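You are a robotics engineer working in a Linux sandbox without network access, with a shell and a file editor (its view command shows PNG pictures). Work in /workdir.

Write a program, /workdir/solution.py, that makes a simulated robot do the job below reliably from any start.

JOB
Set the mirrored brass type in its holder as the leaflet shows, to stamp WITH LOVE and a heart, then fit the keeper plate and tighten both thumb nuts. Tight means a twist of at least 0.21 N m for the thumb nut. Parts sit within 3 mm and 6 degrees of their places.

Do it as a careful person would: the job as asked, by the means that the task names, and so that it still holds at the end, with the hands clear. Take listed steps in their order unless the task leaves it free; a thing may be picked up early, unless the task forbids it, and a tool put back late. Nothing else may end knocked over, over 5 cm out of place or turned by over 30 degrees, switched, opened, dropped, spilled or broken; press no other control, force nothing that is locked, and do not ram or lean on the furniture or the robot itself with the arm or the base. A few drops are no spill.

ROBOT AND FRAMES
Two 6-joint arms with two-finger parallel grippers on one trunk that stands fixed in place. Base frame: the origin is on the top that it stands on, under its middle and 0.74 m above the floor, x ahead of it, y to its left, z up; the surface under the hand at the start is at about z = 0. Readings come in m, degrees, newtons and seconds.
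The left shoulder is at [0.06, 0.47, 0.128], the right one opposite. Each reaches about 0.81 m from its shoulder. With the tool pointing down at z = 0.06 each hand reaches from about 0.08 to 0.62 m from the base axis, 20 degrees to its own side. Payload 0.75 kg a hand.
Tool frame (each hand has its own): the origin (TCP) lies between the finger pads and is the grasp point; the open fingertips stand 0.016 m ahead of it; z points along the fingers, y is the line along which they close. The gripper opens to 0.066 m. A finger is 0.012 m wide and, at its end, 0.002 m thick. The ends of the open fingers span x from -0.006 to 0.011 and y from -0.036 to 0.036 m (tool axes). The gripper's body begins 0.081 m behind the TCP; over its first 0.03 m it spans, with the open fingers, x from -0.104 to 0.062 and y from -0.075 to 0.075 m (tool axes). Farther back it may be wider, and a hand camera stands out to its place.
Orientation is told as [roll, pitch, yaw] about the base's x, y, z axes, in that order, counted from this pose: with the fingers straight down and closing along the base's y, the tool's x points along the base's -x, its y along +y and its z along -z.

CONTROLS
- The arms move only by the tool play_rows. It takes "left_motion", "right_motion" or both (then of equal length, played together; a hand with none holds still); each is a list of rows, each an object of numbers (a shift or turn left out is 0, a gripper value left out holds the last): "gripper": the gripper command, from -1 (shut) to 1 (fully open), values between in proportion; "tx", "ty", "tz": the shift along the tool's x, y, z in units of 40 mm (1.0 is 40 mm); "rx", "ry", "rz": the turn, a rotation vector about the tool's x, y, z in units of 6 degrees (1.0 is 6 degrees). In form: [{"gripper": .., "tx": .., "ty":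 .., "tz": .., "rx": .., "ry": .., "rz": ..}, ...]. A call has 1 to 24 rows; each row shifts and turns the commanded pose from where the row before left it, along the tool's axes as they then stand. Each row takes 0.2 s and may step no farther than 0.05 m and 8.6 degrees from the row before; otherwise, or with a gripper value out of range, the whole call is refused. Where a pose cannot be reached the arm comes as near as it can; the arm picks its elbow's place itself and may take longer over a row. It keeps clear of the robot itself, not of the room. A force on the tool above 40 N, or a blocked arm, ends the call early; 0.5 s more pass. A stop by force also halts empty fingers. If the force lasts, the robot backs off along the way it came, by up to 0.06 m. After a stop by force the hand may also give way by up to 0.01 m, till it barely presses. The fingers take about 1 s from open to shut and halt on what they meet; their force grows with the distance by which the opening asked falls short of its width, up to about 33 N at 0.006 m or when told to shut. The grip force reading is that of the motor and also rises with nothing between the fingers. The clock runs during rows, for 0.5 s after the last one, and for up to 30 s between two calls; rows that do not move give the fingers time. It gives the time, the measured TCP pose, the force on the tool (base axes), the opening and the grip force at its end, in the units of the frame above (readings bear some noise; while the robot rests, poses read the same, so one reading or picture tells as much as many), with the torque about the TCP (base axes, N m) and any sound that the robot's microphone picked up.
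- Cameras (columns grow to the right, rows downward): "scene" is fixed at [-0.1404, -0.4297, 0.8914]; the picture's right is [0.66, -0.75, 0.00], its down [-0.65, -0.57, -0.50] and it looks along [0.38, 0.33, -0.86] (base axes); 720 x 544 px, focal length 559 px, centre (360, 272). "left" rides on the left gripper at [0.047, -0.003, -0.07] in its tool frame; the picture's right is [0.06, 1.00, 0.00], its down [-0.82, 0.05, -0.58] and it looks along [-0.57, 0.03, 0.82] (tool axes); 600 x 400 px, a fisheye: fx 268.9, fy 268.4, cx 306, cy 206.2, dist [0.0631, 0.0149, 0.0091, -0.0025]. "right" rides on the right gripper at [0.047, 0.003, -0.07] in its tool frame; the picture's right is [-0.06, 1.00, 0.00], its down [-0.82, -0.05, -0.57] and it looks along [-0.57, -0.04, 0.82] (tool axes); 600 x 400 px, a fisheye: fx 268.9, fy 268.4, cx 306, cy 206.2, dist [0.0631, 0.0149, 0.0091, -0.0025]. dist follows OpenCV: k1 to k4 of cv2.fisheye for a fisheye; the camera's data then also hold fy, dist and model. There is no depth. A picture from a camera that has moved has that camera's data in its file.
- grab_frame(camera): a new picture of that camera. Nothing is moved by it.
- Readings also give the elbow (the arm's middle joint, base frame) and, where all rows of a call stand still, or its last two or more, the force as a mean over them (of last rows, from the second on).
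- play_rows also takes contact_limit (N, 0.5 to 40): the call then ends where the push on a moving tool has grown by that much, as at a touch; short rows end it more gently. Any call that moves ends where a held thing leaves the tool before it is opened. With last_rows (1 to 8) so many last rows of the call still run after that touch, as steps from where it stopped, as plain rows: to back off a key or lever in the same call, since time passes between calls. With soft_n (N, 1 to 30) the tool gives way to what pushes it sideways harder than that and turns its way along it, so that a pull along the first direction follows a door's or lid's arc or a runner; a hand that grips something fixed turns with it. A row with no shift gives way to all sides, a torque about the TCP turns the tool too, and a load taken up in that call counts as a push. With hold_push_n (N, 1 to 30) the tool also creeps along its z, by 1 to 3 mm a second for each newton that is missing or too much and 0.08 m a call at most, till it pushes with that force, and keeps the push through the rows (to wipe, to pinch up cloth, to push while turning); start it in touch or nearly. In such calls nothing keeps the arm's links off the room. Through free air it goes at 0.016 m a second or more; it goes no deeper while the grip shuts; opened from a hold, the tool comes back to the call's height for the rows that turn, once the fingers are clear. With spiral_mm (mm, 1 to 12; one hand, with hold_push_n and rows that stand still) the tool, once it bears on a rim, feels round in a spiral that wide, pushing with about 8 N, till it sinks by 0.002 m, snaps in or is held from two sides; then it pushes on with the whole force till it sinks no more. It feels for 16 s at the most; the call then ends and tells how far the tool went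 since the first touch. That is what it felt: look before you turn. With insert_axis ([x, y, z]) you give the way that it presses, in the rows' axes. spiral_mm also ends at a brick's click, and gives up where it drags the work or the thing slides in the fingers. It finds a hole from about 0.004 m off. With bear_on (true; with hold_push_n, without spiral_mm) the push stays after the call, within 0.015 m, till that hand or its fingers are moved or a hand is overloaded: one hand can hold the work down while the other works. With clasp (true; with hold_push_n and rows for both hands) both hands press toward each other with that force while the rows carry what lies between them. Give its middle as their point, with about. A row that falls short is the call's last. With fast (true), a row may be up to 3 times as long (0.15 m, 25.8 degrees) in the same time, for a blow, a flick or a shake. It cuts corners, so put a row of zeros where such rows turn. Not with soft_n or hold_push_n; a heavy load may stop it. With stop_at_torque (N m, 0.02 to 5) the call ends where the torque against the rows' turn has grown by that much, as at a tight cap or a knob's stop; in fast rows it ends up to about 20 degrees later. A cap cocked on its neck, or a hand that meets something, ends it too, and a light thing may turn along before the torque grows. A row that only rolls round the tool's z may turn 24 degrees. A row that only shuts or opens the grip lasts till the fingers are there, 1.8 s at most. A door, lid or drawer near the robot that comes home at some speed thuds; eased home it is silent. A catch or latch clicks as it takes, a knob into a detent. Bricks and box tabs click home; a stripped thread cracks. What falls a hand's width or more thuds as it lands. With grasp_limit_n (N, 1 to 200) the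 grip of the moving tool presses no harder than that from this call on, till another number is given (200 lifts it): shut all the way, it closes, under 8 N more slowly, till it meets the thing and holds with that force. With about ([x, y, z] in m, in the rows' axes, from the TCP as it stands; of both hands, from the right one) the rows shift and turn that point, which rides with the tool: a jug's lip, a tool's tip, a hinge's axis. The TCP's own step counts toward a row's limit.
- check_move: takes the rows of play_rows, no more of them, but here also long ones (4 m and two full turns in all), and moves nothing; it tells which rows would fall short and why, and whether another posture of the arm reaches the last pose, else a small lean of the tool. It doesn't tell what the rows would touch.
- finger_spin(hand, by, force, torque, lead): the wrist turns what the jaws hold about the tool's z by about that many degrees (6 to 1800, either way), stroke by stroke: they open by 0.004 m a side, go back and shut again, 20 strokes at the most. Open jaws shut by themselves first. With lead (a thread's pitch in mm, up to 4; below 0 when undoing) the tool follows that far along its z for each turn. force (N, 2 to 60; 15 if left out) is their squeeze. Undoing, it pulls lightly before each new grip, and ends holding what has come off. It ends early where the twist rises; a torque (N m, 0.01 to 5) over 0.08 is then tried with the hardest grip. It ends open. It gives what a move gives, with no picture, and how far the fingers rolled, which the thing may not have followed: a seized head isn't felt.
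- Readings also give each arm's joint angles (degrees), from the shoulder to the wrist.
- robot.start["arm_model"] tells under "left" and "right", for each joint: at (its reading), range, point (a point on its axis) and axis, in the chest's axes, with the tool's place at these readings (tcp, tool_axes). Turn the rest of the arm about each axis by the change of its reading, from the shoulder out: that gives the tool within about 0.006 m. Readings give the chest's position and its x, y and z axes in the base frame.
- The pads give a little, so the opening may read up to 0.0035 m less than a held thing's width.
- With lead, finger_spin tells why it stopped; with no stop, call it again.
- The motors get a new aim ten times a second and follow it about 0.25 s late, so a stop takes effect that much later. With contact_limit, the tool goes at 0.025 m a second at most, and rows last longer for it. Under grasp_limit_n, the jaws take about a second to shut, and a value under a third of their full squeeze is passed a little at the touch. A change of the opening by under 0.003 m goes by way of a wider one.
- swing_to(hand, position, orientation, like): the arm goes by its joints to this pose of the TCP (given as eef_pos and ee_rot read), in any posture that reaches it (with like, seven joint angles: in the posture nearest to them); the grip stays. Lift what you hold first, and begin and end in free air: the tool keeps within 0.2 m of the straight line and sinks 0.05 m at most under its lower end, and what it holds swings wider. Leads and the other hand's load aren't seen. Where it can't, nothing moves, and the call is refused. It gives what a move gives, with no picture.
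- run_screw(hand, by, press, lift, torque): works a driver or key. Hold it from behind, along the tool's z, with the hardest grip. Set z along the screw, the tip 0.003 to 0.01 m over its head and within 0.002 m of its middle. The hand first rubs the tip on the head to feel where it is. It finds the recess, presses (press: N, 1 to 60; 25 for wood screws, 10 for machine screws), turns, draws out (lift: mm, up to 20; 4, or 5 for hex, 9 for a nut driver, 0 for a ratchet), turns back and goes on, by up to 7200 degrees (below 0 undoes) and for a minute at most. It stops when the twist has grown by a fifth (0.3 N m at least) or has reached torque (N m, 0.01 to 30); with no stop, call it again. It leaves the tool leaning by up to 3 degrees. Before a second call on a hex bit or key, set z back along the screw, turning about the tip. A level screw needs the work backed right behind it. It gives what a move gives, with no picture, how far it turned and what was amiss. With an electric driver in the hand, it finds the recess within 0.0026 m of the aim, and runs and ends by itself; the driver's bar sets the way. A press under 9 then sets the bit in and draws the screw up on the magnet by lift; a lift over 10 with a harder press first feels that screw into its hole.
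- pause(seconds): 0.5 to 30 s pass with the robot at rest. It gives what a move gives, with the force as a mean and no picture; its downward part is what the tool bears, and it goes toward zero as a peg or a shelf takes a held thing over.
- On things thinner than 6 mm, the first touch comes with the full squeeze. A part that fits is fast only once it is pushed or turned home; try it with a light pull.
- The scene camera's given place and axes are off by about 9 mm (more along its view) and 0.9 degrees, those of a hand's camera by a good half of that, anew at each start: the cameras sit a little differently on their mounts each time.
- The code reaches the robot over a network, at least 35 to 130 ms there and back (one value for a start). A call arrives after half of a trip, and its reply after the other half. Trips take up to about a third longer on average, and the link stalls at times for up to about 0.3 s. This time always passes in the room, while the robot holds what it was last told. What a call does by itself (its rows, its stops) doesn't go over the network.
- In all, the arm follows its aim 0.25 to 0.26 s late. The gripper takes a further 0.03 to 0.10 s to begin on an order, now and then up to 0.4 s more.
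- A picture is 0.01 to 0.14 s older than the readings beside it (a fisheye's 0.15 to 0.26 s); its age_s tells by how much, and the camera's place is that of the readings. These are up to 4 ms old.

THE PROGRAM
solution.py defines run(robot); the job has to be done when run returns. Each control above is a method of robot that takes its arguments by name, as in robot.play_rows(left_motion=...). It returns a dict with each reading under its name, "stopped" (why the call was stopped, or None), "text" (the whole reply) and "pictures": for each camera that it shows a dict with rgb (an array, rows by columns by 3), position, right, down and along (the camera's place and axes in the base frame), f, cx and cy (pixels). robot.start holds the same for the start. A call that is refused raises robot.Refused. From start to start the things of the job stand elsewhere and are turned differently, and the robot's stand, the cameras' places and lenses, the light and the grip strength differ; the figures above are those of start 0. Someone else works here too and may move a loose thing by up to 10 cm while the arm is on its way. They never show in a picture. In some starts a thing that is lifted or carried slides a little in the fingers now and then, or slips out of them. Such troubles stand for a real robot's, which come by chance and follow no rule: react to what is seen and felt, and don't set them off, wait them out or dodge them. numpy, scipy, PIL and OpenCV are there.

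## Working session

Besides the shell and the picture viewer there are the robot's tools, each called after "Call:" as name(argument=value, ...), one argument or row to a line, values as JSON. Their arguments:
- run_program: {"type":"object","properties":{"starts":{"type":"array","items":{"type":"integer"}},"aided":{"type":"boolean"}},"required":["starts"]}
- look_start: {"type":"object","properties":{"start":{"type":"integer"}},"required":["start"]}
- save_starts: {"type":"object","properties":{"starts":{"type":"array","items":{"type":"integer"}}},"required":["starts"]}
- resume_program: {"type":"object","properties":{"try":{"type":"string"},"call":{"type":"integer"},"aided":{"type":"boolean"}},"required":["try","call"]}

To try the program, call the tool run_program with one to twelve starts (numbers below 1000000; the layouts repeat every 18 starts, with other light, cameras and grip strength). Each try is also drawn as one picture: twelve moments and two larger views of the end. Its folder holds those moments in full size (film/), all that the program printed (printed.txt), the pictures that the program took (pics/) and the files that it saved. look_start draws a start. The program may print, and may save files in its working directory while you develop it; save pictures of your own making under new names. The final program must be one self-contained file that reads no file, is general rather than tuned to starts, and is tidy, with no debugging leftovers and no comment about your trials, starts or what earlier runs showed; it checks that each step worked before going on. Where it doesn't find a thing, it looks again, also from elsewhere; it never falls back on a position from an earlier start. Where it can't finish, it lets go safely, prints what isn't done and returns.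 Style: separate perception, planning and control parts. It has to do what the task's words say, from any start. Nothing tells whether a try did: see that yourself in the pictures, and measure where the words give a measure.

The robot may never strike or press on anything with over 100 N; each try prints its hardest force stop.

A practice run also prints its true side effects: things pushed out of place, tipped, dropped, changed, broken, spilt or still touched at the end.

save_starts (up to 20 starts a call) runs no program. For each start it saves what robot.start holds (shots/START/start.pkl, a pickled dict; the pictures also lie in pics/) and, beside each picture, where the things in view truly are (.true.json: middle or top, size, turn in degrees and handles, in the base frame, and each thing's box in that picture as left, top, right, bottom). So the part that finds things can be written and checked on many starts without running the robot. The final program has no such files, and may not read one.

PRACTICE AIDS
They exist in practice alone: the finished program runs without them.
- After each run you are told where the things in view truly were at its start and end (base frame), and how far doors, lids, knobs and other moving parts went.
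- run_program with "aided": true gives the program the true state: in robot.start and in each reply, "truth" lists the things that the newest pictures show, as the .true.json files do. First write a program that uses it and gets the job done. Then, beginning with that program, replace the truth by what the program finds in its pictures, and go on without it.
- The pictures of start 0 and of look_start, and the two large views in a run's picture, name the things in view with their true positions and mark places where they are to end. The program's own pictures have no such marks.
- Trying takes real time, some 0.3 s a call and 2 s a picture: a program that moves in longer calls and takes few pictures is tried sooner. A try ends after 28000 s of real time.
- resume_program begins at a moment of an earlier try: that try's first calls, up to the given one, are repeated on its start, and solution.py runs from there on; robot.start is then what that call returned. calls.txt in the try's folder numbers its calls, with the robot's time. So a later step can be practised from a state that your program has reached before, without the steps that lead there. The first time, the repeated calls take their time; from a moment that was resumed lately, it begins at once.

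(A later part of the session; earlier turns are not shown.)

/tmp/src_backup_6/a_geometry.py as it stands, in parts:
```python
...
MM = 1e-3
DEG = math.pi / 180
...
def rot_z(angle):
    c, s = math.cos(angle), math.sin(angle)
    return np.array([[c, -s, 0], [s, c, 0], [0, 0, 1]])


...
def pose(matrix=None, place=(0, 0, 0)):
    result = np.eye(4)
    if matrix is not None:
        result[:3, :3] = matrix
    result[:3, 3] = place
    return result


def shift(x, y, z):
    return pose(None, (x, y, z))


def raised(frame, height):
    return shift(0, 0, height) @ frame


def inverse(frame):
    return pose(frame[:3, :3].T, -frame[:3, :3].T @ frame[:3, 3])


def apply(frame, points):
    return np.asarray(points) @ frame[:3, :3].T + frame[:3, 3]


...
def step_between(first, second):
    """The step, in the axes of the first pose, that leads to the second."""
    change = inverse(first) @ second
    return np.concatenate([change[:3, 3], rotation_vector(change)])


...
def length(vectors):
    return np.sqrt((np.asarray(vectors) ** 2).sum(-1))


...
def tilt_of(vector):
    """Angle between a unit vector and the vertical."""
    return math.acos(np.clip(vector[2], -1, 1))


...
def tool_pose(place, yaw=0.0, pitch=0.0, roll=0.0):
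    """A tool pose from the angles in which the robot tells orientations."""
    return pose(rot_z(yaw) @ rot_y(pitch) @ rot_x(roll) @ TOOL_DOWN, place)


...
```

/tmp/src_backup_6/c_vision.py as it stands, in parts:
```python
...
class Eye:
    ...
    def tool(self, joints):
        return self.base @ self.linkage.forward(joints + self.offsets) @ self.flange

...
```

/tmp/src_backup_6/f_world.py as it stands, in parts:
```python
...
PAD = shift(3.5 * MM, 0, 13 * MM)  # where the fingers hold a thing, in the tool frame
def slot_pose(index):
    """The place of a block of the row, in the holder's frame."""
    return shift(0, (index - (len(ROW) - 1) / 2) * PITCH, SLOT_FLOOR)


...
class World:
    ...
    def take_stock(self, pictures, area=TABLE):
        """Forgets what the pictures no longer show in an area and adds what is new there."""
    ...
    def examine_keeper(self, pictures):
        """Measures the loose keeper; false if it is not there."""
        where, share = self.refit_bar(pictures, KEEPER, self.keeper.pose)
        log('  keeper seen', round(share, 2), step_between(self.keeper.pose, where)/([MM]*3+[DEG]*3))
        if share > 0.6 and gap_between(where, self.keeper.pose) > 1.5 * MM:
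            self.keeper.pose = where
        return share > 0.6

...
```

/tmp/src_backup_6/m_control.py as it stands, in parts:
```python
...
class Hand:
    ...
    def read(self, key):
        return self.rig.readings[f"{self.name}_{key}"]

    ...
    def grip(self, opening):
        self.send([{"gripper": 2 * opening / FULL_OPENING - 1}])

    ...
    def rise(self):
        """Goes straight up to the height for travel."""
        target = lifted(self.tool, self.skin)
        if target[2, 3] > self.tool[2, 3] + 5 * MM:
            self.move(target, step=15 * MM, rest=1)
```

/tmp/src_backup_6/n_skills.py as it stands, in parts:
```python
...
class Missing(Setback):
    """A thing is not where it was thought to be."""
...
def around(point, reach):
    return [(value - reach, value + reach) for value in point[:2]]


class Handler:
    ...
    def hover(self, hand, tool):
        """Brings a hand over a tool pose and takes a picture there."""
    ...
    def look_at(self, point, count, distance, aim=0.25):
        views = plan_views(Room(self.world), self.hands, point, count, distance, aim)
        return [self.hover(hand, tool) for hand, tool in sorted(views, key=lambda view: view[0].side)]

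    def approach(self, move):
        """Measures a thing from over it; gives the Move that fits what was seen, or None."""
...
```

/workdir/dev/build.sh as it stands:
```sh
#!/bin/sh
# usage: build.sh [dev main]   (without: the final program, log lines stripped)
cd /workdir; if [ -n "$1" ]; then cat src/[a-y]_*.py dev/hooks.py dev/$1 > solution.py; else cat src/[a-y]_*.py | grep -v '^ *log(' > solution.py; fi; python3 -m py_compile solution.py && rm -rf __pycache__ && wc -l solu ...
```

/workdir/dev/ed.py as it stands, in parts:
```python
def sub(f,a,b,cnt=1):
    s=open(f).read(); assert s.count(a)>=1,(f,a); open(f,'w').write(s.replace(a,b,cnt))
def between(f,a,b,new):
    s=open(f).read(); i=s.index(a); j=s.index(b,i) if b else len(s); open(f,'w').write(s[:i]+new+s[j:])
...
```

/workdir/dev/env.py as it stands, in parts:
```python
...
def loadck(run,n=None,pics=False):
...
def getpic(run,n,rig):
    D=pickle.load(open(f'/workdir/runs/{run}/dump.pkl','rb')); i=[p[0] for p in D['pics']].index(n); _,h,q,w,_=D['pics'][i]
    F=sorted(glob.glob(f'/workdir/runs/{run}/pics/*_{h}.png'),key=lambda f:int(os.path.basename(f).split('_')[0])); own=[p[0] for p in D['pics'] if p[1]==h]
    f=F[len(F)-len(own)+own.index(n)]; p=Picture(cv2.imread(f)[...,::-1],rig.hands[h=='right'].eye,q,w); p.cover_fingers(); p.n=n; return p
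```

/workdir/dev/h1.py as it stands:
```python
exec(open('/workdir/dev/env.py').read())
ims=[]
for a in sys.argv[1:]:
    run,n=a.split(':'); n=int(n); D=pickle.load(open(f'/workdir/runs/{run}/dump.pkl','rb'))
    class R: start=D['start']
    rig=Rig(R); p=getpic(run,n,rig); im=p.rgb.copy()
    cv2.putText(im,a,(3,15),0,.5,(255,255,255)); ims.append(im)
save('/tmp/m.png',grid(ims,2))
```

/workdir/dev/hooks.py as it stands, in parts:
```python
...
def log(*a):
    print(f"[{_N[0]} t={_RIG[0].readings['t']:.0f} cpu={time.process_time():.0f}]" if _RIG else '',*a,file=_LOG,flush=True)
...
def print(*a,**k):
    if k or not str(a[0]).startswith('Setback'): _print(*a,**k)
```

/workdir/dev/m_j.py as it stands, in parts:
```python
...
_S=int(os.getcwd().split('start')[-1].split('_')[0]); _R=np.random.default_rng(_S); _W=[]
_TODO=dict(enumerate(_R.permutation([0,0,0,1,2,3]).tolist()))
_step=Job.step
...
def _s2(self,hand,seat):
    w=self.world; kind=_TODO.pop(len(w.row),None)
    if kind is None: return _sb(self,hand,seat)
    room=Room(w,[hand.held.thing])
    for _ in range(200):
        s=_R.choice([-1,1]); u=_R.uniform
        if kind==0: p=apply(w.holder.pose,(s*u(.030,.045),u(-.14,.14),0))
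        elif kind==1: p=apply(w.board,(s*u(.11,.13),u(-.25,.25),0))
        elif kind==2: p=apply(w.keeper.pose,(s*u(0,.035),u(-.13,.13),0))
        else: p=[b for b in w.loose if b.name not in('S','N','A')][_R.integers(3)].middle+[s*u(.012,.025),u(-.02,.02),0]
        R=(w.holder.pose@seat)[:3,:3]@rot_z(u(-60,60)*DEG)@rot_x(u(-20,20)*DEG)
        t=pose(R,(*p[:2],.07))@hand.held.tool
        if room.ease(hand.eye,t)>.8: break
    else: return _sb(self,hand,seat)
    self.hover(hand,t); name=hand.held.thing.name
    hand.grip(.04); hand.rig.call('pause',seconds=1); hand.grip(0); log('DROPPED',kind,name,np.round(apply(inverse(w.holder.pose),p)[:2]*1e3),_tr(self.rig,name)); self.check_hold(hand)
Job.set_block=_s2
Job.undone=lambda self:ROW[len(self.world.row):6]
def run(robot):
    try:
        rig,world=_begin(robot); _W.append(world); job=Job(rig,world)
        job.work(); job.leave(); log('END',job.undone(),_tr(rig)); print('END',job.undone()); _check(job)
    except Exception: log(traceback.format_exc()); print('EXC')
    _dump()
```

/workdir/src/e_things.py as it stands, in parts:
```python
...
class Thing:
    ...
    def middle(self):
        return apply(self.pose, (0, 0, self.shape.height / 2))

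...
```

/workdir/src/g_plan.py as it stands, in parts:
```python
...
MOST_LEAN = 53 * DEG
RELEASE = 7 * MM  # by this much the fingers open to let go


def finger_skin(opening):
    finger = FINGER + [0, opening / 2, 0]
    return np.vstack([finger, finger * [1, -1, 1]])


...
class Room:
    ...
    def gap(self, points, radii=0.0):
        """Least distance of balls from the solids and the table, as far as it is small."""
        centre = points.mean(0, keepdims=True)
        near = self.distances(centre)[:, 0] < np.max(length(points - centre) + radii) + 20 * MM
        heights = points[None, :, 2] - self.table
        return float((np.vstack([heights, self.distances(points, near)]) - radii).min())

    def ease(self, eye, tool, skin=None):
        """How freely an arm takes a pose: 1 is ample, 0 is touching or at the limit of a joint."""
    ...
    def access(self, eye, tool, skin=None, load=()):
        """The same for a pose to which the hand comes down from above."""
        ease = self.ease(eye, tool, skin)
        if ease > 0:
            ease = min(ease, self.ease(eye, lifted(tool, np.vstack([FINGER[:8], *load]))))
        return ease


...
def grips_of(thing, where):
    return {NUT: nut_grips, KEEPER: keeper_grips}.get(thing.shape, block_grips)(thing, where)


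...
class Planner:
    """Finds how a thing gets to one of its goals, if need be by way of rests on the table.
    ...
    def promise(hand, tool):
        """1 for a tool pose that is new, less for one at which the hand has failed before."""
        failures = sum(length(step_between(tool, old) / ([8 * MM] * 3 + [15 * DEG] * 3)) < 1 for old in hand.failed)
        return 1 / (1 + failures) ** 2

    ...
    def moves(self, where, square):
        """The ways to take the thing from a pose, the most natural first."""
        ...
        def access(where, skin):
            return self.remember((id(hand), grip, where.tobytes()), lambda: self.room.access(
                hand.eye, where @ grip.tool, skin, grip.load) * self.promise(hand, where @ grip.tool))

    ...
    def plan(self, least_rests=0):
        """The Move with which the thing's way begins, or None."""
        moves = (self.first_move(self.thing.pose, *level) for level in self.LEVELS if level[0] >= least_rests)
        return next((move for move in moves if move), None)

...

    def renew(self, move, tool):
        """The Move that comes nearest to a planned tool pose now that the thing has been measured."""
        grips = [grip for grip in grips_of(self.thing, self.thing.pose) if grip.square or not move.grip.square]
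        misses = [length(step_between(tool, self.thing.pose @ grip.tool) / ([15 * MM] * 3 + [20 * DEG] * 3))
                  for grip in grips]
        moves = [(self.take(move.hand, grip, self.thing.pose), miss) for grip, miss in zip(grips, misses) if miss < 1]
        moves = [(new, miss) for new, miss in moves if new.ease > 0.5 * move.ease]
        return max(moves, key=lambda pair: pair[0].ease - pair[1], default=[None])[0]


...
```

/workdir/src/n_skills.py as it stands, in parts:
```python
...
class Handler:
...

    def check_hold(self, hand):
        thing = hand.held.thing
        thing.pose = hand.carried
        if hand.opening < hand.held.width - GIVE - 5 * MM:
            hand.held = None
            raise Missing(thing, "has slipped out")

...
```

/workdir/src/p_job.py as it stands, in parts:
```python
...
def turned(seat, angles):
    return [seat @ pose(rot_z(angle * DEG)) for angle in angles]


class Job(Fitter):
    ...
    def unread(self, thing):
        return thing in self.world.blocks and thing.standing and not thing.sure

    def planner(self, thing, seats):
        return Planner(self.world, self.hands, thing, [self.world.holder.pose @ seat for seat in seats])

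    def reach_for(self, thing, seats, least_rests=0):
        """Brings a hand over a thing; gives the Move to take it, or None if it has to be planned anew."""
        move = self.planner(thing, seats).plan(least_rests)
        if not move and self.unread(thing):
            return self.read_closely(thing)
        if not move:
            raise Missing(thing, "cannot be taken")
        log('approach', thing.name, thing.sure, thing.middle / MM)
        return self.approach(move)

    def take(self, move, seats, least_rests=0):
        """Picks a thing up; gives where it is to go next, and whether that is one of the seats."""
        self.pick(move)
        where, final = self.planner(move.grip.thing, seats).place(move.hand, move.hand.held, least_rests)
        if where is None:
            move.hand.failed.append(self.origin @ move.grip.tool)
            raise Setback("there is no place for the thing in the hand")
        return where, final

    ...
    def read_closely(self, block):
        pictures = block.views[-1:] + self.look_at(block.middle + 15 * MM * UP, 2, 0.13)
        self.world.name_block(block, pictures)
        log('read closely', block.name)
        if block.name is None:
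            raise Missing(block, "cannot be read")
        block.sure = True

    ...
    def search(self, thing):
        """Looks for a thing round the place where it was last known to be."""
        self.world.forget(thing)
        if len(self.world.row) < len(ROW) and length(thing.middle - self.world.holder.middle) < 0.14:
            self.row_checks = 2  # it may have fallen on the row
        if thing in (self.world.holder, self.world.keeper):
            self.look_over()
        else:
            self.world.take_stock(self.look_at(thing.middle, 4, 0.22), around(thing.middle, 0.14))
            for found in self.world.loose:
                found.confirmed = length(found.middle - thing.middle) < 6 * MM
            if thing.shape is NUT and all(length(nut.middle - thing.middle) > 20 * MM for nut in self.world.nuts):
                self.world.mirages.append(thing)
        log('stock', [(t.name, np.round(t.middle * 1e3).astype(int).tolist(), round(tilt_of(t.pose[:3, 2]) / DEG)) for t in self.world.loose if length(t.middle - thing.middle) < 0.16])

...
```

View /tmp/m.png

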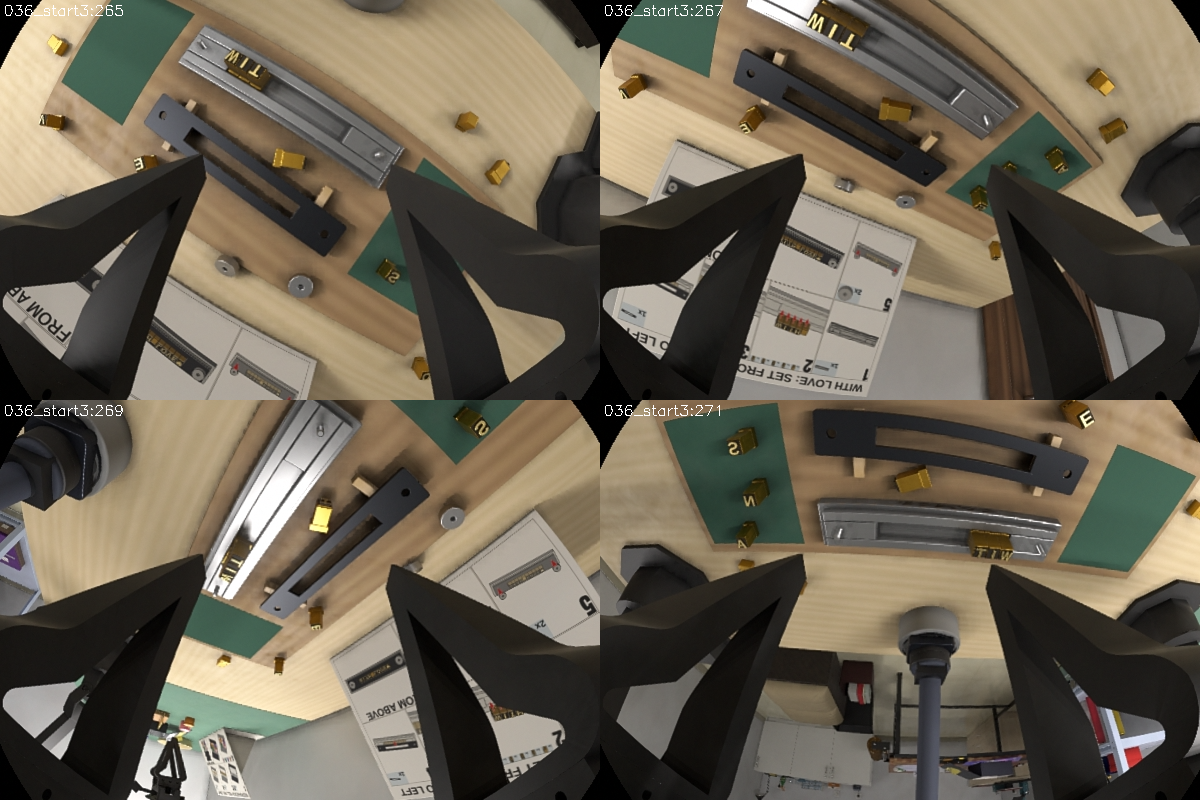

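```bash
cd /workdir; cat > /tmp/t7.py <<'EOF'
exec(open('/workdir/dev/env.py').read())
run='036_start3'; rig,w=loadck(run,275); b=min(w.blocks,key=lambda b:length(b.middle-[.261,.046,.015]))
print(b.middle/MM,b.pose[:3,:3],w.keeper.pose[:3,3]/MM,w.holder.pose[:3,3]/MM,w.board[:3,3]/MM)
seats=[w.holder.pose@s for s in turned(slot_pose(3),(0,180))]
pl=Planner(w,rig.hands,b,seats); M=pl.moves(b.pose,False); print(len(M),[(m.hand.name,round(m.ease,2),round(m.grip.width*1e3),round(tilt_of(-(b.pose@m.grip.tool)[:3,2])/DEG)) for m in sorted(M,key=lambda m:-m.ease)[:8]])
R=[]
for g in grips_of(b,b.pose):
    t=b.pose@g.tool
    R.append((pl.room.gap(apply(t,finger_skin(g.width+6*MM)))/MM,g.width/MM,(g.tool@PAD)[:3,3]/MM,round(tilt_of(-t[:3,2])/DEG),[round(pl.room.access(h.eye,t),2) for h in rig.hands]))
for r in sorted(R,key=lambda r:-r[0])[:10]: print(r)
EOF
python /tmp/t7.py; grep -E "^\[(26[0-9]|27[0-9]|44[0-9]) " runs/036_start15/log.txt | cut -c1-200 | head -20; python dev/h1.py 036_start15:263 036_start15:265 036_start15:269 036_start15:446 2>&1 | tail -2
```

```text
[ 260.63   46.41   14.93] [[-0.93  0.00 -0.37]
 [-0.37 -0.00  0.93]
 [ 0.00  1.00  0.00]] [ 293.51    8.74   19.93] [ 205.73    9.39    7.64] [273.55   9.05  -0.00]
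4 [('left', 0.08, 16, 30), ('left', 0.03, 16, 30), ('left', 0.03, 34, 30), ('right', 0.03, 34, 30)]
(0.4019045016124996, 16.0, array([  0.00,   4.00,  23.70]), 40, [-1.49, -1.46])
(0.31382127559577766, 16.0, array([  0.00,   4.00,  23.70]), 30, [0.28, -1.46])
(0.12801413690662414, 16.0, array([  0.00,   4.00,  23.70]), 30, [0.39, -1.46])
(0.12171986270599969, np.float64(34.0), array([  0.00,   0.00,  17.00]), 30, [1, 1])
(0.0011346960314302657, 16.0, array([  0.00,   6.00,  23.70]), 10, [-0.17, -0.91])
(-0.08822542678819587, 16.0, array([  0.00,   4.00,  23.70]), 20, [1, -1.46])
(-0.15595438818686788, np.float64(34.0), array([  0.00,   4.00,  17.00]), 40, [0.83, 0.83])
(-0.21319569641779432, 16.0, array([  0.00,   6.00,  23.70]), 10, [1, -0.22])
(-0.24791378530446187, 16.0, array([  0.00,   6.00,  23.70]), 0, [-0.31, 0.79])
(-0.29637399548935667, 16.0, array([  0.00,   6.00,  23.70]), 0, [1, 1])
[267 t=440 cpu=34] stock [('E', [402, 2, 23], 0), (None, [469, -15, 7], 90), ('L', [432, -117, 23], 0), ('V', [265, -131, 23], 0), ('nut', [261, -28, 15], 0), (None, [350, -59, 27], 94)]
[267 t=440 cpu=34] approach None False [349.92 -59.03  27.23]
[271 t=447 cpu=35] pick None right ease 1.00 open 32 lean 4 err [-0.   -0.88 -2.83  0.18  0.11 -0.25]
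[273 t=449 cpu=35]   width -16.0 25.4
[274 t=450 cpu=35] SETBACK the block is not between the fingers
[444 t=755 cpu=61] stock [('E', [401, 2, 24], 0), ('L', [432, -117, 23], 0), ('V', [264, -131, 23], 0), ('nut', [261, -28, 15], 0), ('O', [241, -91, 23], 0), ('blank', [256, 45, 21], 0), (None, [362, 
[444 t=755 cpu=61] approach None False [362.33 -57.54  28.03]
[448 t=764 cpu=62] pick None right ease 1.00 open 32 lean 4 err [-1.66 -1.54 -0.92  0.07 -0.   -0.13]
[449 t=766 cpu=62]   width -16.0 26.0
```

View /tmp/m.png

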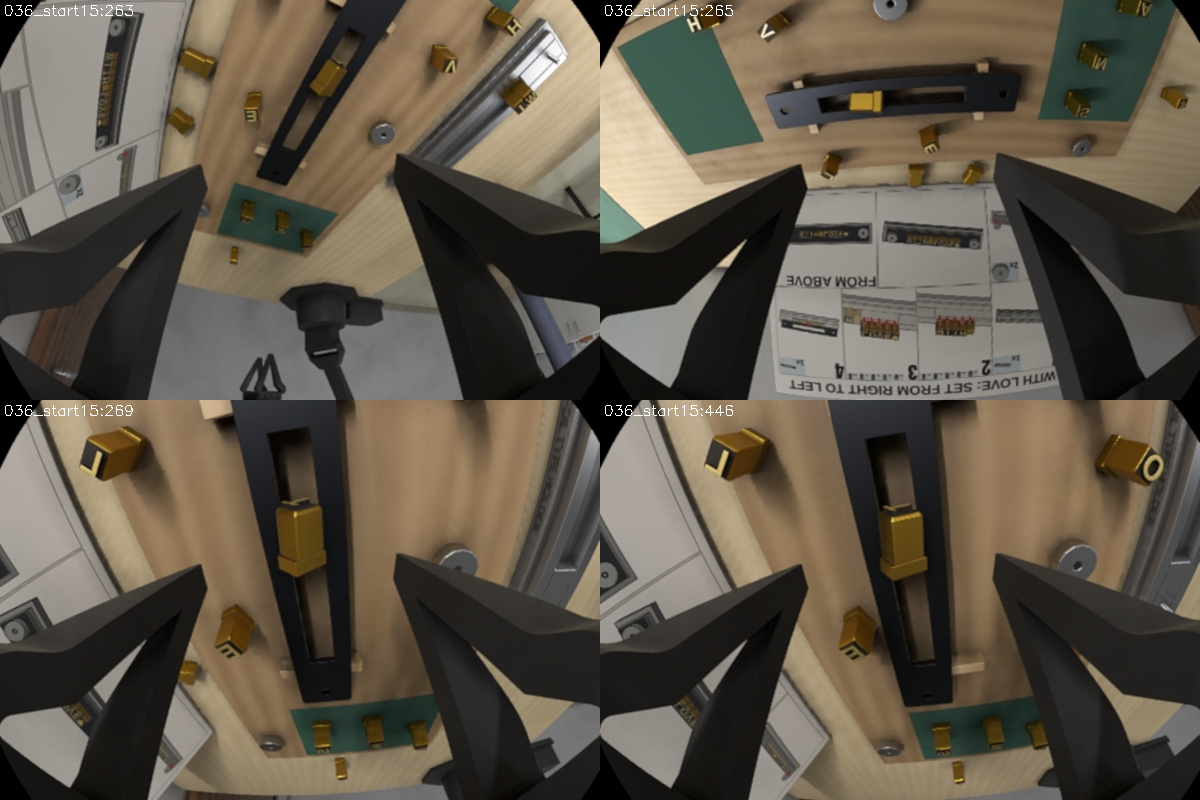

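```bash
cd /workdir; cat > /tmp/e4.py <<'EOF'
exec(open('/workdir/dev/ed.py').read())
sub(G,'''    def renew(self, move, tool):''','''    def drag(self):
        """A hand, a tool pose on top of the thing and a shift that draws it to where it can be taken; or None."""
        thing, room = self.thing, self.room
        corners = apply(thing.pose, thing.shape.corners()).reshape(-1, 3)
        least = min(room.gap(corners), 1 * MM) - 1 * MM
        ways = [rot_z(course * DEG)[:, 0] * reach * MM for reach in (12, 28) for course in range(0, 360, 30)]
        ways = [way for way in ways if room.gap(np.vstack([corners + way / 2, corners + way])) > least]
        ways.sort(key=lambda way: -sum(move.ease for move in self.moves(shift(*way) @ thing.pose, False)))
        top = (*thing.middle[:2], corners[:, 2].max())
        tools = [tool_pose(top, yaw * DEG, pitch * DEG) @ inverse(FINGERTIPS)
                 for pitch in (0, 20, -20, 40, -40) for yaw in range(0, 360, 30)]
        for need, way, tool, hand in itertools.product((0.7, 0.3, 0.05), ways[:6], tools, self.hands):
            if all(self.promise(hand, tool) * room.access(hand.eye, at, finger_skin(0)) > need
                   for at in (tool, shift(*way) @ tool)):
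                return hand, tool, way
        return None

    def renew(self, move, tool):''')
sub(G,'''RELEASE = 7 * MM  # by this much the fingers open to let go
''','''RELEASE = 7 * MM  # by this much the fingers open to let go
FINGERTIPS = PAD @ shift(0, 0, 3 * MM)
''')
sub(N,'''    def check_hold(self, hand):''','''    def drag(self, hand, tool, way):
        """Presses the shut fingertips on a thing and draws it along."""
        self.hover(hand, tool)
        hand.failed.append(tool)
        hand.grip(0)
        hand.move(raised(tool, 6 * MM))
        hand.move(raised(tool, -8 * MM), step=3 * MM, touch=True)
        pressing = raised(hand.tool, -4 * MM)
        log('  drag', hand.name, way / MM, step_between(tool, hand.tool)[:3] / MM, hand.read('contact_force'))
        hand.move(pressing, shift(*way) @ pressing, step=4 * MM, touch=True)
        log('  dragged', step_between(shift(*way) @ tool, hand.tool)[:3] / MM, hand.read('contact_force'))
        hand.rise()

    def check_hold(self, hand):''')
between(P,'''        move = self.planner(thing, seats).plan(least_rests)''','''    def take(self''','''        planner = self.planner(thing, seats)
        move = planner.plan(least_rests)
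        if move:
            log('approach', thing.name, thing.sure, thing.middle / MM)
            return self.approach(move)
        if self.unread(thing):
            return self.read_closely(thing)
        drag = thing in self.world.loose and planner.drag()
        if drag:
            self.drag(*drag)
        raise Missing(thing, "is hemmed in")

''')
sub(P,'''            self.world.take_stock(self.look_at(thing.middle, 4, 0.22), around(thing.middle, 0.14))
''','''            pictures = self.look_at(thing.middle, 4, 0.22)
            if not self.world.fitted and length(thing.middle - self.world.keeper.middle) < 0.14:
                self.world.examine_keeper(pictures)
            self.world.take_stock(pictures, around(thing.middle, 0.14))
''')
EOF
python /tmp/e4.py; cat >> /tmp/t7.py <<'EOF'
t0=time.time(); h,t,way=pl.drag(); print(time.time()-t0,h.name,t[:3,3]/MM,tilt_of(-t[:3,2])/DEG,way/MM)
print(w.examine_keeper([getpic(run,n,rig) for n in (265,267,269,271)])); pl=Planner(w,rig.hands,b,seats); m=pl.plan(); print(m and m.ease)
EOF
python /tmp/t7.py | tail -4; grep -n -A6 "^def tool_pose" src/a_geometry.py
```

```text
8.108573913574219 left [ 264.13   46.41   37.81] 0.0 [ -6.00 -10.39   0.00]
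  keeper seen 0.89 [ 6.55  0.57 -0.14  0.08 -0.17 -3.26]
True
0.5827321435498816
124:def tool_pose(place, yaw=0.0, pitch=0.0, roll=0.0):
125-    """A tool pose from the angles in which the robot tells orientations."""
126-    return pose(rot_z(yaw) @ rot_y(pitch) @ rot_x(roll) @ TOOL_DOWN, place)
127-
128-
129-class Linkage:
130-    """The six-joint arm as its motors see it: waist, shoulder, elbow and a spherical wrist."""
```

```bash
cd /workdir; python - <<'EOF'
s=open('/workdir/dev/m_j.py').read()
s=s.replace("[0,0,0,1,2,3]","[0,0,2,4,4]").replace("ROW[len(self.world.row):6]","ROW[len(self.world.row):5]")
s=s.replace("        else: p=[b for","        elif kind==4: a=u(-1.5,1.5); r=u(.07,.11); p=np.array([r*math.cos(a),r*math.sin(a),0])\n        else: p=[b for")
s=s.replace("self.check_hold(hand)\n","_FORCE[0]=_R.random()<.6; self.check_hold(hand)\n")
s=s.replace("def run(robot):",'''_FORCE=[False]
_plan=Planner.plan
def _p2(self,*a):
    if _FORCE[0]: _FORCE[0]=False; log('FORCED'); return None
    return _plan(self,*a)
Planner.plan=_p2
def run(robot):''')
s=s.replace("room.ease(hand.eye,t)>.8","room.ease(hand.eye,t)>.6")
open('/workdir/dev/m_k.py','w').write(s)
EOF
dev/build.sh m_k.py
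```

```text
2964 solution.py
```

Call:
run_program(
  starts=[2,3,6,8,11,12,13,16,19,21],
  aided=true,
)

```text
start 2: the program ran to its end; ended at 1095 s after 496 calls; force stops 0; side effects: none; picture: runs/037_start2/film.png
truly, at the start (base frame, m): steel type holder middle [0.204, 0.052, 0.027], turned -90.0 degrees; letter w type block middle [0.094, 0.346, 0.017], turned -170.0 degrees; letter i type block middle [0.123, -0.264, 0.007], turned -173.0 degrees; letter t type block middle [0.368, -0.129, 0.025], turned -109.0 degrees; letter h type block middle [0.129, 0.05, 0.007], turned 26.0 degrees; blank type block middle [0.262, 0.345, 0.021], turned 152.0 degrees; letter l type block middle [0.143, -0.195, 0.017], turned -97.0 degrees; letter o type block middle [0.117, 0.108, 0.017], turned 36.0 degrees; letter v type block middle [0.248, -0.28, 0.007], turned -69.0 degrees; letter e type block middle [0.203, -0.248, 0.025], turned -134.0 degrees; heart type block middle [0.154, 0.229, 0.025], turned 0.0 degrees; black keeper plate middle [0.292, 0.052, 0.023], turned -90.0 degrees; thumb nut middle [0.329, 0.358, 0.015], turned -118.0 degrees; thumb nut middle [0.384, -0.054, 0.015], turned -55.0 degrees; letter s type block middle [0.301, 0.252, 0.025], turned -90.0 degrees; type board middle [0.272, 0.052, 0.01], turned -90.0 degrees
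truly, at the end (base frame, m): steel type holder middle [0.204, 0.052, 0.027], turned -90.0 degrees; letter w type block middle [0.205, -0.011, 0.039], turned -90.0 degrees; letter i type block middle [0.204, 0.003, 0.039], turned -90.0 degrees; letter t type block middle [0.049, 0.023, 0.007], turned 43.0 degrees; letter h type block middle [0.129, 0.05, 0.007], turned 26.0 degrees; blank type block middle [0.262, 0.345, 0.021], turned 152.0 degrees; letter l type block middle [0.143, -0.195, 0.017], turned -97.0 degrees; letter o type block middle [0.117, 0.108, 0.017], turned 36.0 degrees; letter v type block middle [0.125, -0.074, 0.017], turned -60.0 degrees; letter e type block middle [0.203, -0.248, 0.025], turned -134.0 degrees; heart type block middle [0.154, 0.229, 0.025], turned 0.0 degrees; black keeper plate middle [0.292, 0.052, 0.023], turned -90.0 degrees; thumb nut middle [0.329, 0.358, 0.015], turned -118.0 degrees; thumb nut middle [0.384, -0.054, 0.015], turned -55.0 degrees; letter a type block middle [0.191, 0.282, 0.025], turned -90.0 degrees; letter n type block middle [0.246, 0.252, 0.025], turned -90.0 degrees
END ['T', 'H', 'blank']

start 3: the program ran to its end; ended at 963 s after 504 calls; force stops 0; side effects: none; picture: runs/037_start3/film.png
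truly, at the start (base frame, m): steel type holder middle [0.202, 0.01, 0.027], turned -90.0 degrees; letter w type block middle [0.351, -0.019, 0.025], turned 17.0 degrees; letter i type block middle [0.114, -0.021, 0.017], turned 14.0 degrees; letter t type block middle [0.377, -0.2, 0.025], turned 20.0 degrees; letter h type block middle [0.317, -0.191, 0.025], turned 115.0 degrees; blank type block middle [0.094, 0.198, 0.013], turned 97.0 degrees; letter l type block middle [0.289, -0.34, 0.007], turned 116.0 degrees; letter o type block middle [0.392, 0.351, 0.017], turned 115.0 degrees; letter v type block middle [0.377, -0.253, 0.025], turned -66.0 degrees; letter e type block middle [0.347, -0.088, 0.025], turned 140.0 degrees; heart type block middle [0.112, 0.276, 0.007], turned -155.0 degrees; black keeper plate middle [0.29, 0.01, 0.023], turned -90.0 degrees; thumb nut middle [0.397, 0.051, 0.011], turned 172.0 degrees; thumb nut middle [0.369, 0.135, 0.015], turned -73.0 degrees; type board middle [0.27, 0.01, 0.01], turned -90.0 degrees; letter s type block middle [0.3, 0.21, 0.025], turned -90.0 degrees
truly, at the end (base frame, m): steel type holder middle [0.202, 0.01, 0.027], turned -90.0 degrees; letter w type block middle [0.202, -0.054, 0.039], turned -90.0 degrees; letter i type block middle [0.202, -0.04, 0.039], turned 90.0 degrees; letter t type block middle [0.203, -0.026, 0.039], turned -90.0 degrees; letter h type block middle [0.202, -0.011, 0.039], turned -90.0 degrees; blank type block middle [0.202, 0.004, 0.035], turned -90.0 degrees; letter l type block middle [0.289, -0.34, 0.007], turned 116.0 degrees; letter o type block middle [0.392, 0.351, 0.017], turned 115.0 degrees; letter v type block middle [0.377, -0.253, 0.025], turned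 -66.0 degrees; letter e type block middle [0.347, -0.088, 0.025], turned 140.0 degrees; heart type block middle [0.112, 0.276, 0.007], turned -155.0 degrees; black keeper plate middle [0.303, 0.012, 0.023], turned -86.0 degrees; thumb nut middle [0.397, 0.052, 0.011], turned 172.0 degrees; thumb nut middle [0.369, 0.135, 0.015], turned -73.0 degrees; letter a type block middle [0.19, 0.24, 0.025], turned -90.0 degrees; letter n type block middle [0.245, 0.21, 0.025], turned -90.0 degrees
END []

start 6: the program ran to its end; ended at 478 s after 252 calls; force stops 0; side effects: none; picture: runs/037_start6/film.png
truly, at the start (base frame, m): steel type holder middle [0.202, -0.04, 0.027], turned -90.0 degrees; letter w type block middle [0.22, 0.303, 0.009], turned -15.0 degrees; letter i type block middle [0.353, -0.159, 0.025], turned -133.0 degrees; letter t type block middle [0.413, -0.245, 0.007], turned 157.0 degrees; letter h type block middle [0.342, -0.266, 0.025], turned -75.0 degrees; blank type block middle [0.198, 0.296, 0.007], turned -97.0 degrees; letter l type block middle [0.002, -0.141, 0.017], turned 41.0 degrees; letter o type block middle [0.079, 0.234, 0.017], turned 75.0 degrees; letter v type block middle [0.124, -0.357, 0.007], turned -169.0 degrees; letter e type block middle [0.104, -0.086, 0.017], turned -110.0 degrees; heart type block middle [0.344, 0.25, 0.025], turned -78.0 degrees; black keeper plate middle [0.29, -0.04, 0.023], turned -90.0 degrees; thumb nut middle [0.102, 0.138, 0.007], turned -154.0 degrees; thumb nut middle [0.268, -0.413, 0.007], turned 113.0 degrees; type board middle [0.27, -0.04, 0.01], turned -90.0 degrees; letter s type block middle [0.3, 0.16, 0.025], turned -90.0 degrees
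truly, at the end (base frame, m): steel type holder middle [0.202, -0.04, 0.027], turned -90.0 degrees; letter w type block middle [0.203, -0.105, 0.039], turned -90.0 degrees; letter i type block middle [-0.017, -0.059, 0.007], turned -95.0 degrees; letter t type block middle [0.209, -0.226, 0.025], turned 1.0 degrees; letter h type block middle [0.342, -0.266, 0.025], turned -75.0 degrees; blank type block middle [0.354, -0.017, 0.021], turned -119.0 degrees; letter l type block middle [0.002, -0.141, 0.017], turned 41.0 degrees; letter o type block middle [0.079, 0.234, 0.017], turned 75.0 degrees; letter v type block middle [0.117, -0.152, 0.017], turned -149.0 degrees; letter e type block middle [0.104, -0.086, 0.017], turned -110.0 degrees; black keeper plate middle [0.293, -0.04, 0.023], turned -90.0 degrees; thumb nut middle [0.102, 0.138, 0.007], turned -154.0 degrees; thumb nut middle [0.268, -0.413, 0.007], turned 113.0 degrees; letter a type block middle [0.19, 0.19, 0.025], turned -90.0 degrees; letter n type block middle [0.245, 0.16, 0.025], turned -90.0 degrees; letter s type block middle [0.3, 0.16, 0.025], turned -90.0 degrees
END ['I', 'T', 'H', 'blank']

start 8: the program ran to its end; ended at 768 s after 424 calls; force stops 0; side effects: none; picture: runs/037_start8/film.png
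truly, at the start (base frame, m): steel type holder middle [0.252, 0.06, 0.027], turned -90.0 degrees; letter w type block middle [0.419, 0.278, 0.025], turned 28.0 degrees; letter i type block middle [0.419, -0.246, 0.025], turned 57.0 degrees; letter t type block middle [0.284, -0.134, 0.025], turned -26.0 degrees; letter h type block middle [0.25, -0.228, 0.025], turned 98.0 degrees; blank type block middle [0.144, 0.14, 0.013], turned 158.0 degrees; letter l type block middle [0.396, 0.081, 0.025], turned -132.0 degrees; letter o type block middle [0.432, 0.093, 0.025], turned -162.0 degrees; letter v type block middle [0.345, -0.248, 0.025], turned 144.0 degrees; letter e type block middle [0.151, 0.023, 0.017], turned 32.0 degrees; heart type block middle [0.377, 0.288, 0.025], turned -98.0 degrees; black keeper plate middle [0.34, 0.06, 0.023], turned -90.0 degrees; thumb nut middle [0.431, 0.03, 0.015], turned -44.0 degrees; thumb nut middle [0.445, -0.116, 0.012], turned -63.0 degrees; letter n type block middle [0.295, 0.26, 0.025], turned -90.0 degrees; letter s type block middle [0.35, 0.26, 0.025], turned -90.0 degrees
truly, at the end (base frame, m): steel type holder middle [0.252, 0.06, 0.027], turned -90.0 degrees; letter w type block middle [0.252, -0.004, 0.039], turned -89.0 degrees; letter i type block middle [0.252, 0.01, 0.039], turned 91.0 degrees; letter t type block middle [0.252, 0.025, 0.039], turned -90.0 degrees; letter h type block middle [0.252, 0.039, 0.039], turned -90.0 degrees; blank type block middle [0.252, 0.053, 0.035], turned 90.0 degrees; letter l type block middle [0.396, 0.081, 0.025], turned -132.0 degrees; letter o type block middle [0.432, 0.093, 0.025], turned -162.0 degrees; letter v type block middle [0.345, -0.248,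 0.025], turned 144.0 degrees; letter e type block middle [0.151, 0.023, 0.017], turned 32.0 degrees; heart type block middle [0.377, 0.288, 0.025], turned -98.0 degrees; black keeper plate middle [0.34, 0.06, 0.023], turned -90.0 degrees; thumb nut middle [0.431, 0.03, 0.015], turned -44.0 degrees; thumb nut middle [0.445, -0.116, 0.012], turned -62.0 degrees; letter n type block middle [0.295, 0.26, 0.025], turned -90.0 degrees; letter s type block middle [0.35, 0.26, 0.025], turned -90.0 degrees
END []

start 11: the program ran to its end; ended at 1336 s after 765 calls; force stops 0; side effects: none; picture: runs/037_start11/film.png
truly, at the start (base frame, m): steel type holder middle [0.252, 0.06, 0.027], turned -90.0 degrees; letter w type block middle [0.307, 0.358, 0.025], turned 48.0 degrees; letter i type block middle [0.158, -0.022, 0.009], turned -85.0 degrees; letter t type block middle [0.169, -0.294, 0.017], turned -22.0 degrees; letter h type block middle [0.426, -0.132, 0.025], turned 121.0 degrees; blank type block middle [0.292, 0.217, 0.021], turned 180.0 degrees; letter l type block middle [0.315, -0.258, 0.017], turned -86.0 degrees; letter o type block middle [0.412, 0.127, 0.025], turned 69.0 degrees; letter v type block middle [0.148, -0.123, 0.017], turned -137.0 degrees; letter e type block middle [0.291, -0.114, 0.025], turned -74.0 degrees; heart type block middle [0.349, 0.211, 0.025], turned 171.0 degrees; black keeper plate middle [0.34, 0.06, 0.023], turned -90.0 degrees; thumb nut middle [0.186, 0.438, 0.007], turned 67.0 degrees; thumb nut middle [0.331, -0.321, 0.007], turned 62.0 degrees; type board middle [0.32, 0.06, 0.01], turned -90.0 degrees; letter s type block middle [0.35, 0.26, 0.025], turned -90.0 degrees
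truly, at the end (base frame, m): steel type holder middle [0.252, 0.06, 0.027], turned -90.0 degrees; letter w type block middle [0.252, -0.003, 0.039], turned -90.0 degrees; letter t type block middle [0.169, -0.294, 0.017], turned -22.0 degrees; letter h type block middle [0.426, -0.132, 0.025], turned 121.0 degrees; blank type block middle [0.292, 0.217, 0.021], turned 180.0 degrees; letter l type block middle [0.315, -0.258, 0.017], turned -86.0 degrees; letter o type block middle [0.412, 0.127, 0.025], turned 69.0 degrees; letter v type block middle [0.148, -0.123, 0.017], turned -137.0 degrees; letter e type block middle [0.291, -0.114, 0.025], turned -74.0 degrees; heart type block middle [0.349, 0.211, 0.025], turned 171.0 degrees; black keeper plate middle [0.341, 0.06, 0.023], turned -90.0 degrees; thumb nut middle [0.331, -0.321, 0.007], turned 62.0 degrees; letter a type block middle [0.24, 0.29, 0.025], turned -90.0 degrees; letter n type block middle [0.295, 0.26, 0.025], turned -90.0 degrees; letter s type block middle [0.35, 0.26, 0.025], turned -90.0 degrees; type board middle [0.32, 0.06, 0.01], turned -90.0 degrees
END ['I', 'T', 'H', 'blank']

start 12: the program ran to its end; ended at 992 s after 533 calls; force stops 0; side effects: none; picture: runs/037_start12/film.png
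truly, at the start (base frame, m): steel type holder middle [0.252, -0.04, 0.027], turned -90.0 degrees; letter w type block middle [0.381, 0.246, 0.025], turned 77.0 degrees; letter i type block middle [0.423, -0.271, 0.025], turned 161.0 degrees; letter t type block middle [0.401, 0.02, 0.025], turned -108.0 degrees; letter h type block middle [0.282, -0.381, 0.017], turned 71.0 degrees; blank type block middle [0.345, 0.316, 0.013], turned 92.0 degrees; letter l type block middle [0.172, -0.224, 0.007], turned -46.0 degrees; letter o type block middle [0.435, -0.036, 0.025], turned 117.0 degrees; letter v type block middle [0.154, -0.085, 0.017], turned -176.0 degrees; letter e type block middle [0.413, -0.12, 0.025], turned -34.0 degrees; heart type block middle [0.465, 0.115, 0.017], turned -162.0 degrees; black keeper plate middle [0.34, -0.04, 0.023], turned -90.0 degrees; thumb nut middle [0.118, 0.261, 0.007], turned 111.0 degrees; thumb nut middle [0.293, -0.214, 0.015], turned -87.0 degrees; letter s type block middle [0.35, 0.16, 0.025], turned -90.0 degrees; letter n type block middle [0.295, 0.16, 0.025], turned -90.0 degrees
truly, at the end (base frame, m): steel type holder middle [0.252, -0.04, 0.027], turned -90.0 degrees; letter w type block middle [0.252, -0.104, 0.039], turned -90.0 degrees; letter i type block middle [0.252, -0.09, 0.039], turned -89.0 degrees; letter t type block middle [0.252, -0.076, 0.039], turned -89.0 degrees; letter h type block middle [0.252, -0.062, 0.039], turned 91.0 degrees; blank type block middle [0.252, -0.047, 0.035], turned -90.0 degrees; letter l type block middle [0.172, -0.224, 0.007], turned -46.0 degrees; letter o type block middle [0.435, -0.036, 0.025], turned 117.0 degrees; letter v type block middle [0.132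, -0.085, 0.007], turned 1.0 degrees; letter e type block middle [0.413, -0.12, 0.025], turned -34.0 degrees; heart type block middle [0.465, 0.115, 0.017], turned -162.0 degrees; black keeper plate middle [0.341, -0.04, 0.023], turned -91.0 degrees; thumb nut middle [0.118, 0.261, 0.007], turned 111.0 degrees; thumb nut middle [0.293, -0.214, 0.015], turned -87.0 degrees; letter a type block middle [0.24, 0.19, 0.025], turned -90.0 degrees; letter n type block middle [0.295, 0.16, 0.025], turned -90.0 degrees
END []

start 13: the program ran to its end; ended at 1139 s after 602 calls; force stops 0; side effects: none; picture: runs/037_start13/film.png
truly, at the start (base frame, m): steel type holder middle [0.252, 0.06, 0.027], turned -90.0 degrees; letter w type block middle [0.465, 0.297, 0.007], turned -126.0 degrees; letter i type block middle [0.165, -0.089, 0.007], turned 10.0 degrees; letter t type block middle [0.207, -0.241, 0.025], turned -17.0 degrees; letter h type block middle [0.406, -0.146, 0.025], turned -53.0 degrees; blank type block middle [0.181, 0.253, 0.013], turned 165.0 degrees; letter l type block middle [0.177, -0.277, 0.017], turned -118.0 degrees; letter o type block middle [0.429, 0.4, 0.017], turned 52.0 degrees; letter v type block middle [0.362, -0.241, 0.025], turned 106.0 degrees; letter e type block middle [0.424, 0.059, 0.025], turned 113.0 degrees; heart type block middle [0.438, 0.144, 0.025], turned -133.0 degrees; black keeper plate middle [0.34, 0.06, 0.023], turned -90.0 degrees; thumb nut middle [0.266, 0.422, 0.007], turned 24.0 degrees; thumb nut middle [0.282, -0.289, 0.007], turned 31.0 degrees; type board middle [0.32, 0.06, 0.01], turned -90.0 degrees; letter s type block middle [0.35, 0.26, 0.025], turned -90.0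 degrees
truly, at the end (base frame, m): steel type holder middle [0.252, 0.06, 0.027], turned -90.0 degrees; letter w type block middle [0.252, -0.005, 0.039], turned -90.0 degrees; letter i type block middle [0.252, 0.009, 0.039], turned 90.0 degrees; letter t type block middle [0.252, 0.023, 0.039], turned -90.0 degrees; letter h type block middle [0.252, 0.039, 0.039], turned -90.0 degrees; blank type block middle [0.252, 0.053, 0.035], turned -90.0 degrees; letter l type block middle [0.177, -0.277, 0.017], turned -118.0 degrees; letter o type block middle [0.429, 0.4, 0.017], turned 52.0 degrees; letter v type block middle [0.362, -0.241, 0.025], turned 106.0 degrees; letter e type block middle [0.424, 0.059, 0.025], turned 113.0 degrees; heart type block middle [0.438, 0.144, 0.025], turned -133.0 degrees; black keeper plate middle [0.337, 0.061, 0.023], turned -92.0 degrees; thumb nut middle [0.266, 0.422, 0.007], turned 24.0 degrees; thumb nut middle [0.282, -0.289, 0.007], turned 31.0 degrees; letter a type block middle [0.24, 0.29, 0.025], turned -90.0 degrees; letter n type block middle [0.295, 0.26, 0.025], turned -90.0 degrees
END []

start 16: the program ran to its end; ended at 958 s after 515 calls; force stops 0; side effects: none; picture: runs/037_start16/film.png
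truly, at the start (base frame, m): steel type holder middle [0.202, 0.01, 0.027], turned -90.0 degrees; letter w type block middle [0.334, 0.17, 0.025], turned -123.0 degrees; letter i type block middle [0.419, 0.017, 0.007], turned -168.0 degrees; letter t type block middle [0.298, -0.359, 0.017], turned -68.0 degrees; letter h type block middle [0.374, -0.05, 0.025], turned 28.0 degrees; blank type block middle [0.338, 0.038, 0.021], turned -68.0 degrees; letter l type block middle [0.414, -0.221, 0.009], turned 85.0 degrees; letter o type block middle [0.093, 0.052, 0.017], turned 121.0 degrees; letter v type block middle [0.34, -0.27, 0.025], turned -56.0 degrees; letter e type block middle [0.161, -0.216, 0.025], turned -124.0 degrees; heart type block middle [0.108, 0.071, 0.007], turned -11.0 degrees; black keeper plate middle [0.29, 0.01, 0.023], turned -90.0 degrees; thumb nut middle [0.369, 0.33, 0.009], turned 106.0 degrees; thumb nut middle [0.011, -0.108, 0.007], turned 137.0 degrees; type board middle [0.27, 0.01, 0.01], turned -90.0 degrees; type leaflet middle [0.538, -0.036, 0.133], turned -93.0 degrees
truly, at the end (base frame, m): steel type holder middle [0.202, 0.01, 0.027], turned -90.0 degrees; letter w type block middle [0.202, -0.055, 0.039], turned -90.0 degrees; letter i type block middle [0.202, -0.041, 0.039], turned -90.0 degrees; letter t type block middle [0.202, -0.027, 0.039], turned -90.0 degrees; letter h type block middle [0.202, -0.012, 0.039], turned -86.0 degrees; blank type block middle [0.202, 0.005, 0.035], turned 90.0 degrees; letter l type block middle [0.414, -0.221, 0.009], turned 85.0 degrees; letter o type block middle [0.093, 0.052, 0.017], turned 121.0 degrees; letter v type block middle [0.34, -0.27, 0.025], turned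 -56.0 degrees; letter e type block middle [0.161, -0.216, 0.025], turned -124.0 degrees; heart type block middle [0.119, -0.091, 0.017], turned 31.0 degrees; black keeper plate middle [0.29, 0.01, 0.023], turned -90.0 degrees; thumb nut middle [0.011, -0.108, 0.007], turned 137.0 degrees; letter a type block middle [0.19, 0.24, 0.025], turned -90.0 degrees; letter n type block middle [0.245, 0.21, 0.025], turned -90.0 degrees; letter s type block middle [0.3, 0.21, 0.025], turned -90.0 degrees
END []

start 19: the program ran to its end; ended at 940 s after 505 calls; force stops 0; side effects: none; picture: runs/037_start19/film.png
truly, at the start (base frame, m): steel type holder middle [0.152, -0.018, 0.024], turned 72.0 degrees; letter w type block middle [0.166, 0.195, 0.017], turned 163.0 degrees; letter i type block middle [0.294, -0.067, 0.025], turned 29.0 degrees; letter t type block middle [0.245, -0.347, 0.017], turned 135.0 degrees; letter h type block middle [0.292, -0.001, 0.025], turned 149.0 degrees; blank type block middle [0.405, 0.094, 0.021], turned -153.0 degrees; letter l type block middle [0.32, -0.236, 0.025], turned -4.0 degrees; letter o type block middle [0.239, 0.368, 0.017], turned 124.0 degrees; letter v type block middle [0.173, -0.344, 0.017], turned -11.0 degrees; letter e type block middle [0.255, 0.003, 0.025], turned -83.0 degrees; heart type block middle [0.267, 0.314, 0.025], turned 78.0 degrees; black keeper plate middle [0.34, 0.01, 0.023], turned -90.0 degrees; thumb nut middle [0.45, 0.015, 0.009], turned 94.0 degrees; thumb nut middle [0.255, 0.098, 0.015], turned 25.0 degrees; type board middle [0.32, 0.01, 0.01], turned -90.0 degrees; letter n type block middle [0.295, 0.21, 0.025], turned -90.0 degrees
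truly, at the end (base frame, m): steel type holder middle [0.152, -0.018, 0.024], turned 72.0 degrees; letter w type block middle [0.13, -0.08, 0.034], turned -108.0 degrees; letter i type block middle [0.135, -0.066, 0.034], turned -108.0 degrees; letter t type block middle [0.139, -0.053, 0.035], turned -108.0 degrees; letter h type block middle [0.144, -0.039, 0.035], turned 72.0 degrees; blank type block middle [0.15, -0.024, 0.032], turned -108.0 degrees; letter l type block middle [0.32, -0.236, 0.025], turned -4.0 degrees; letter o type block middle [0.239, 0.368, 0.017], turned 124.0 degrees; letter v type block middle [0.173, -0.344, 0.017], turned -11.0 degrees; letter e type block middle [0.255, 0.003, 0.025], turned -83.0 degrees; heart type block middle [0.267, 0.314, 0.025], turned 78.0 degrees; black keeper plate middle [0.34, 0.01, 0.023], turned -90.0 degrees; thumb nut middle [0.451, 0.015, 0.009], turned 94.0 degrees; thumb nut middle [0.26, 0.099, 0.015], turned 13.0 degrees; letter a type block middle [0.24, 0.24, 0.025], turned -90.0 degrees; letter n type block middle [0.295, 0.21, 0.025], turned -90.0 degrees
END []

start 21: the program ran to its end; ended at 1325 s after 581 calls; force stops 0; side effects: none; picture: runs/037_start21/film.png
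truly, at the start (base frame, m): steel type holder middle [0.202, 0.01, 0.027], turned -90.0 degrees; letter w type block middle [0.351, -0.019, 0.025], turned 17.0 degrees; letter i type block middle [0.114, -0.021, 0.017], turned 14.0 degrees; letter t type block middle [0.377, -0.2, 0.025], turned 20.0 degrees; letter h type block middle [0.317, -0.191, 0.025], turned 115.0 degrees; blank type block middle [0.094, 0.198, 0.013], turned 97.0 degrees; letter l type block middle [0.289, -0.34, 0.007], turned 116.0 degrees; letter o type block middle [0.392, 0.351, 0.017], turned 115.0 degrees; letter v type block middle [0.377, -0.253, 0.025], turned -66.0 degrees; letter e type block middle [0.347, -0.088, 0.025], turned 140.0 degrees; heart type block middle [0.112, 0.276, 0.007], turned -155.0 degrees; black keeper plate middle [0.29, 0.01, 0.023], turned -90.0 degrees; thumb nut middle [0.397, 0.051, 0.011], turned 172.0 degrees; thumb nut middle [0.369, 0.135, 0.015], turned -73.0 degrees; type board middle [0.27, 0.01, 0.01], turned -90.0 degrees; type leaflet middle [0.554, 0.008, 0.133], turned -89.0 degrees
truly, at the end (base frame, m): steel type holder middle [0.202, 0.01, 0.027], turned -90.0 degrees; letter w type block middle [0.202, -0.055, 0.039], turned -91.0 degrees; letter i type block middle [0.202, -0.041, 0.039], turned 88.0 degrees; letter t type block middle [0.202, -0.025, 0.039], turned -91.0 degrees; letter h type block middle [0.039, -0.035, 0.007], turned -61.0 degrees; blank type block middle [0.094, 0.198, 0.013], turned 97.0 degrees; letter l type block middle [0.289, -0.34, 0.007], turned 116.0 degrees; letter o type block middle [0.392, 0.351, 0.017], turned 115.0 degrees; letter v type block middle [0.377, -0.253, 0.025], turned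 -66.0 degrees; letter e type block middle [0.347, -0.088, 0.025], turned 140.0 degrees; heart type block middle [0.112, 0.276, 0.007], turned -155.0 degrees; black keeper plate middle [0.296, 0.011, 0.023], turned -89.0 degrees; thumb nut middle [0.397, 0.051, 0.011], turned 172.0 degrees; thumb nut middle [0.369, 0.135, 0.015], turned -73.0 degrees; letter a type block middle [0.19, 0.24, 0.025], turned -90.0 degrees; letter n type block middle [0.245, 0.21, 0.025], turned -90.0 degrees
END ['H', 'blank']
```

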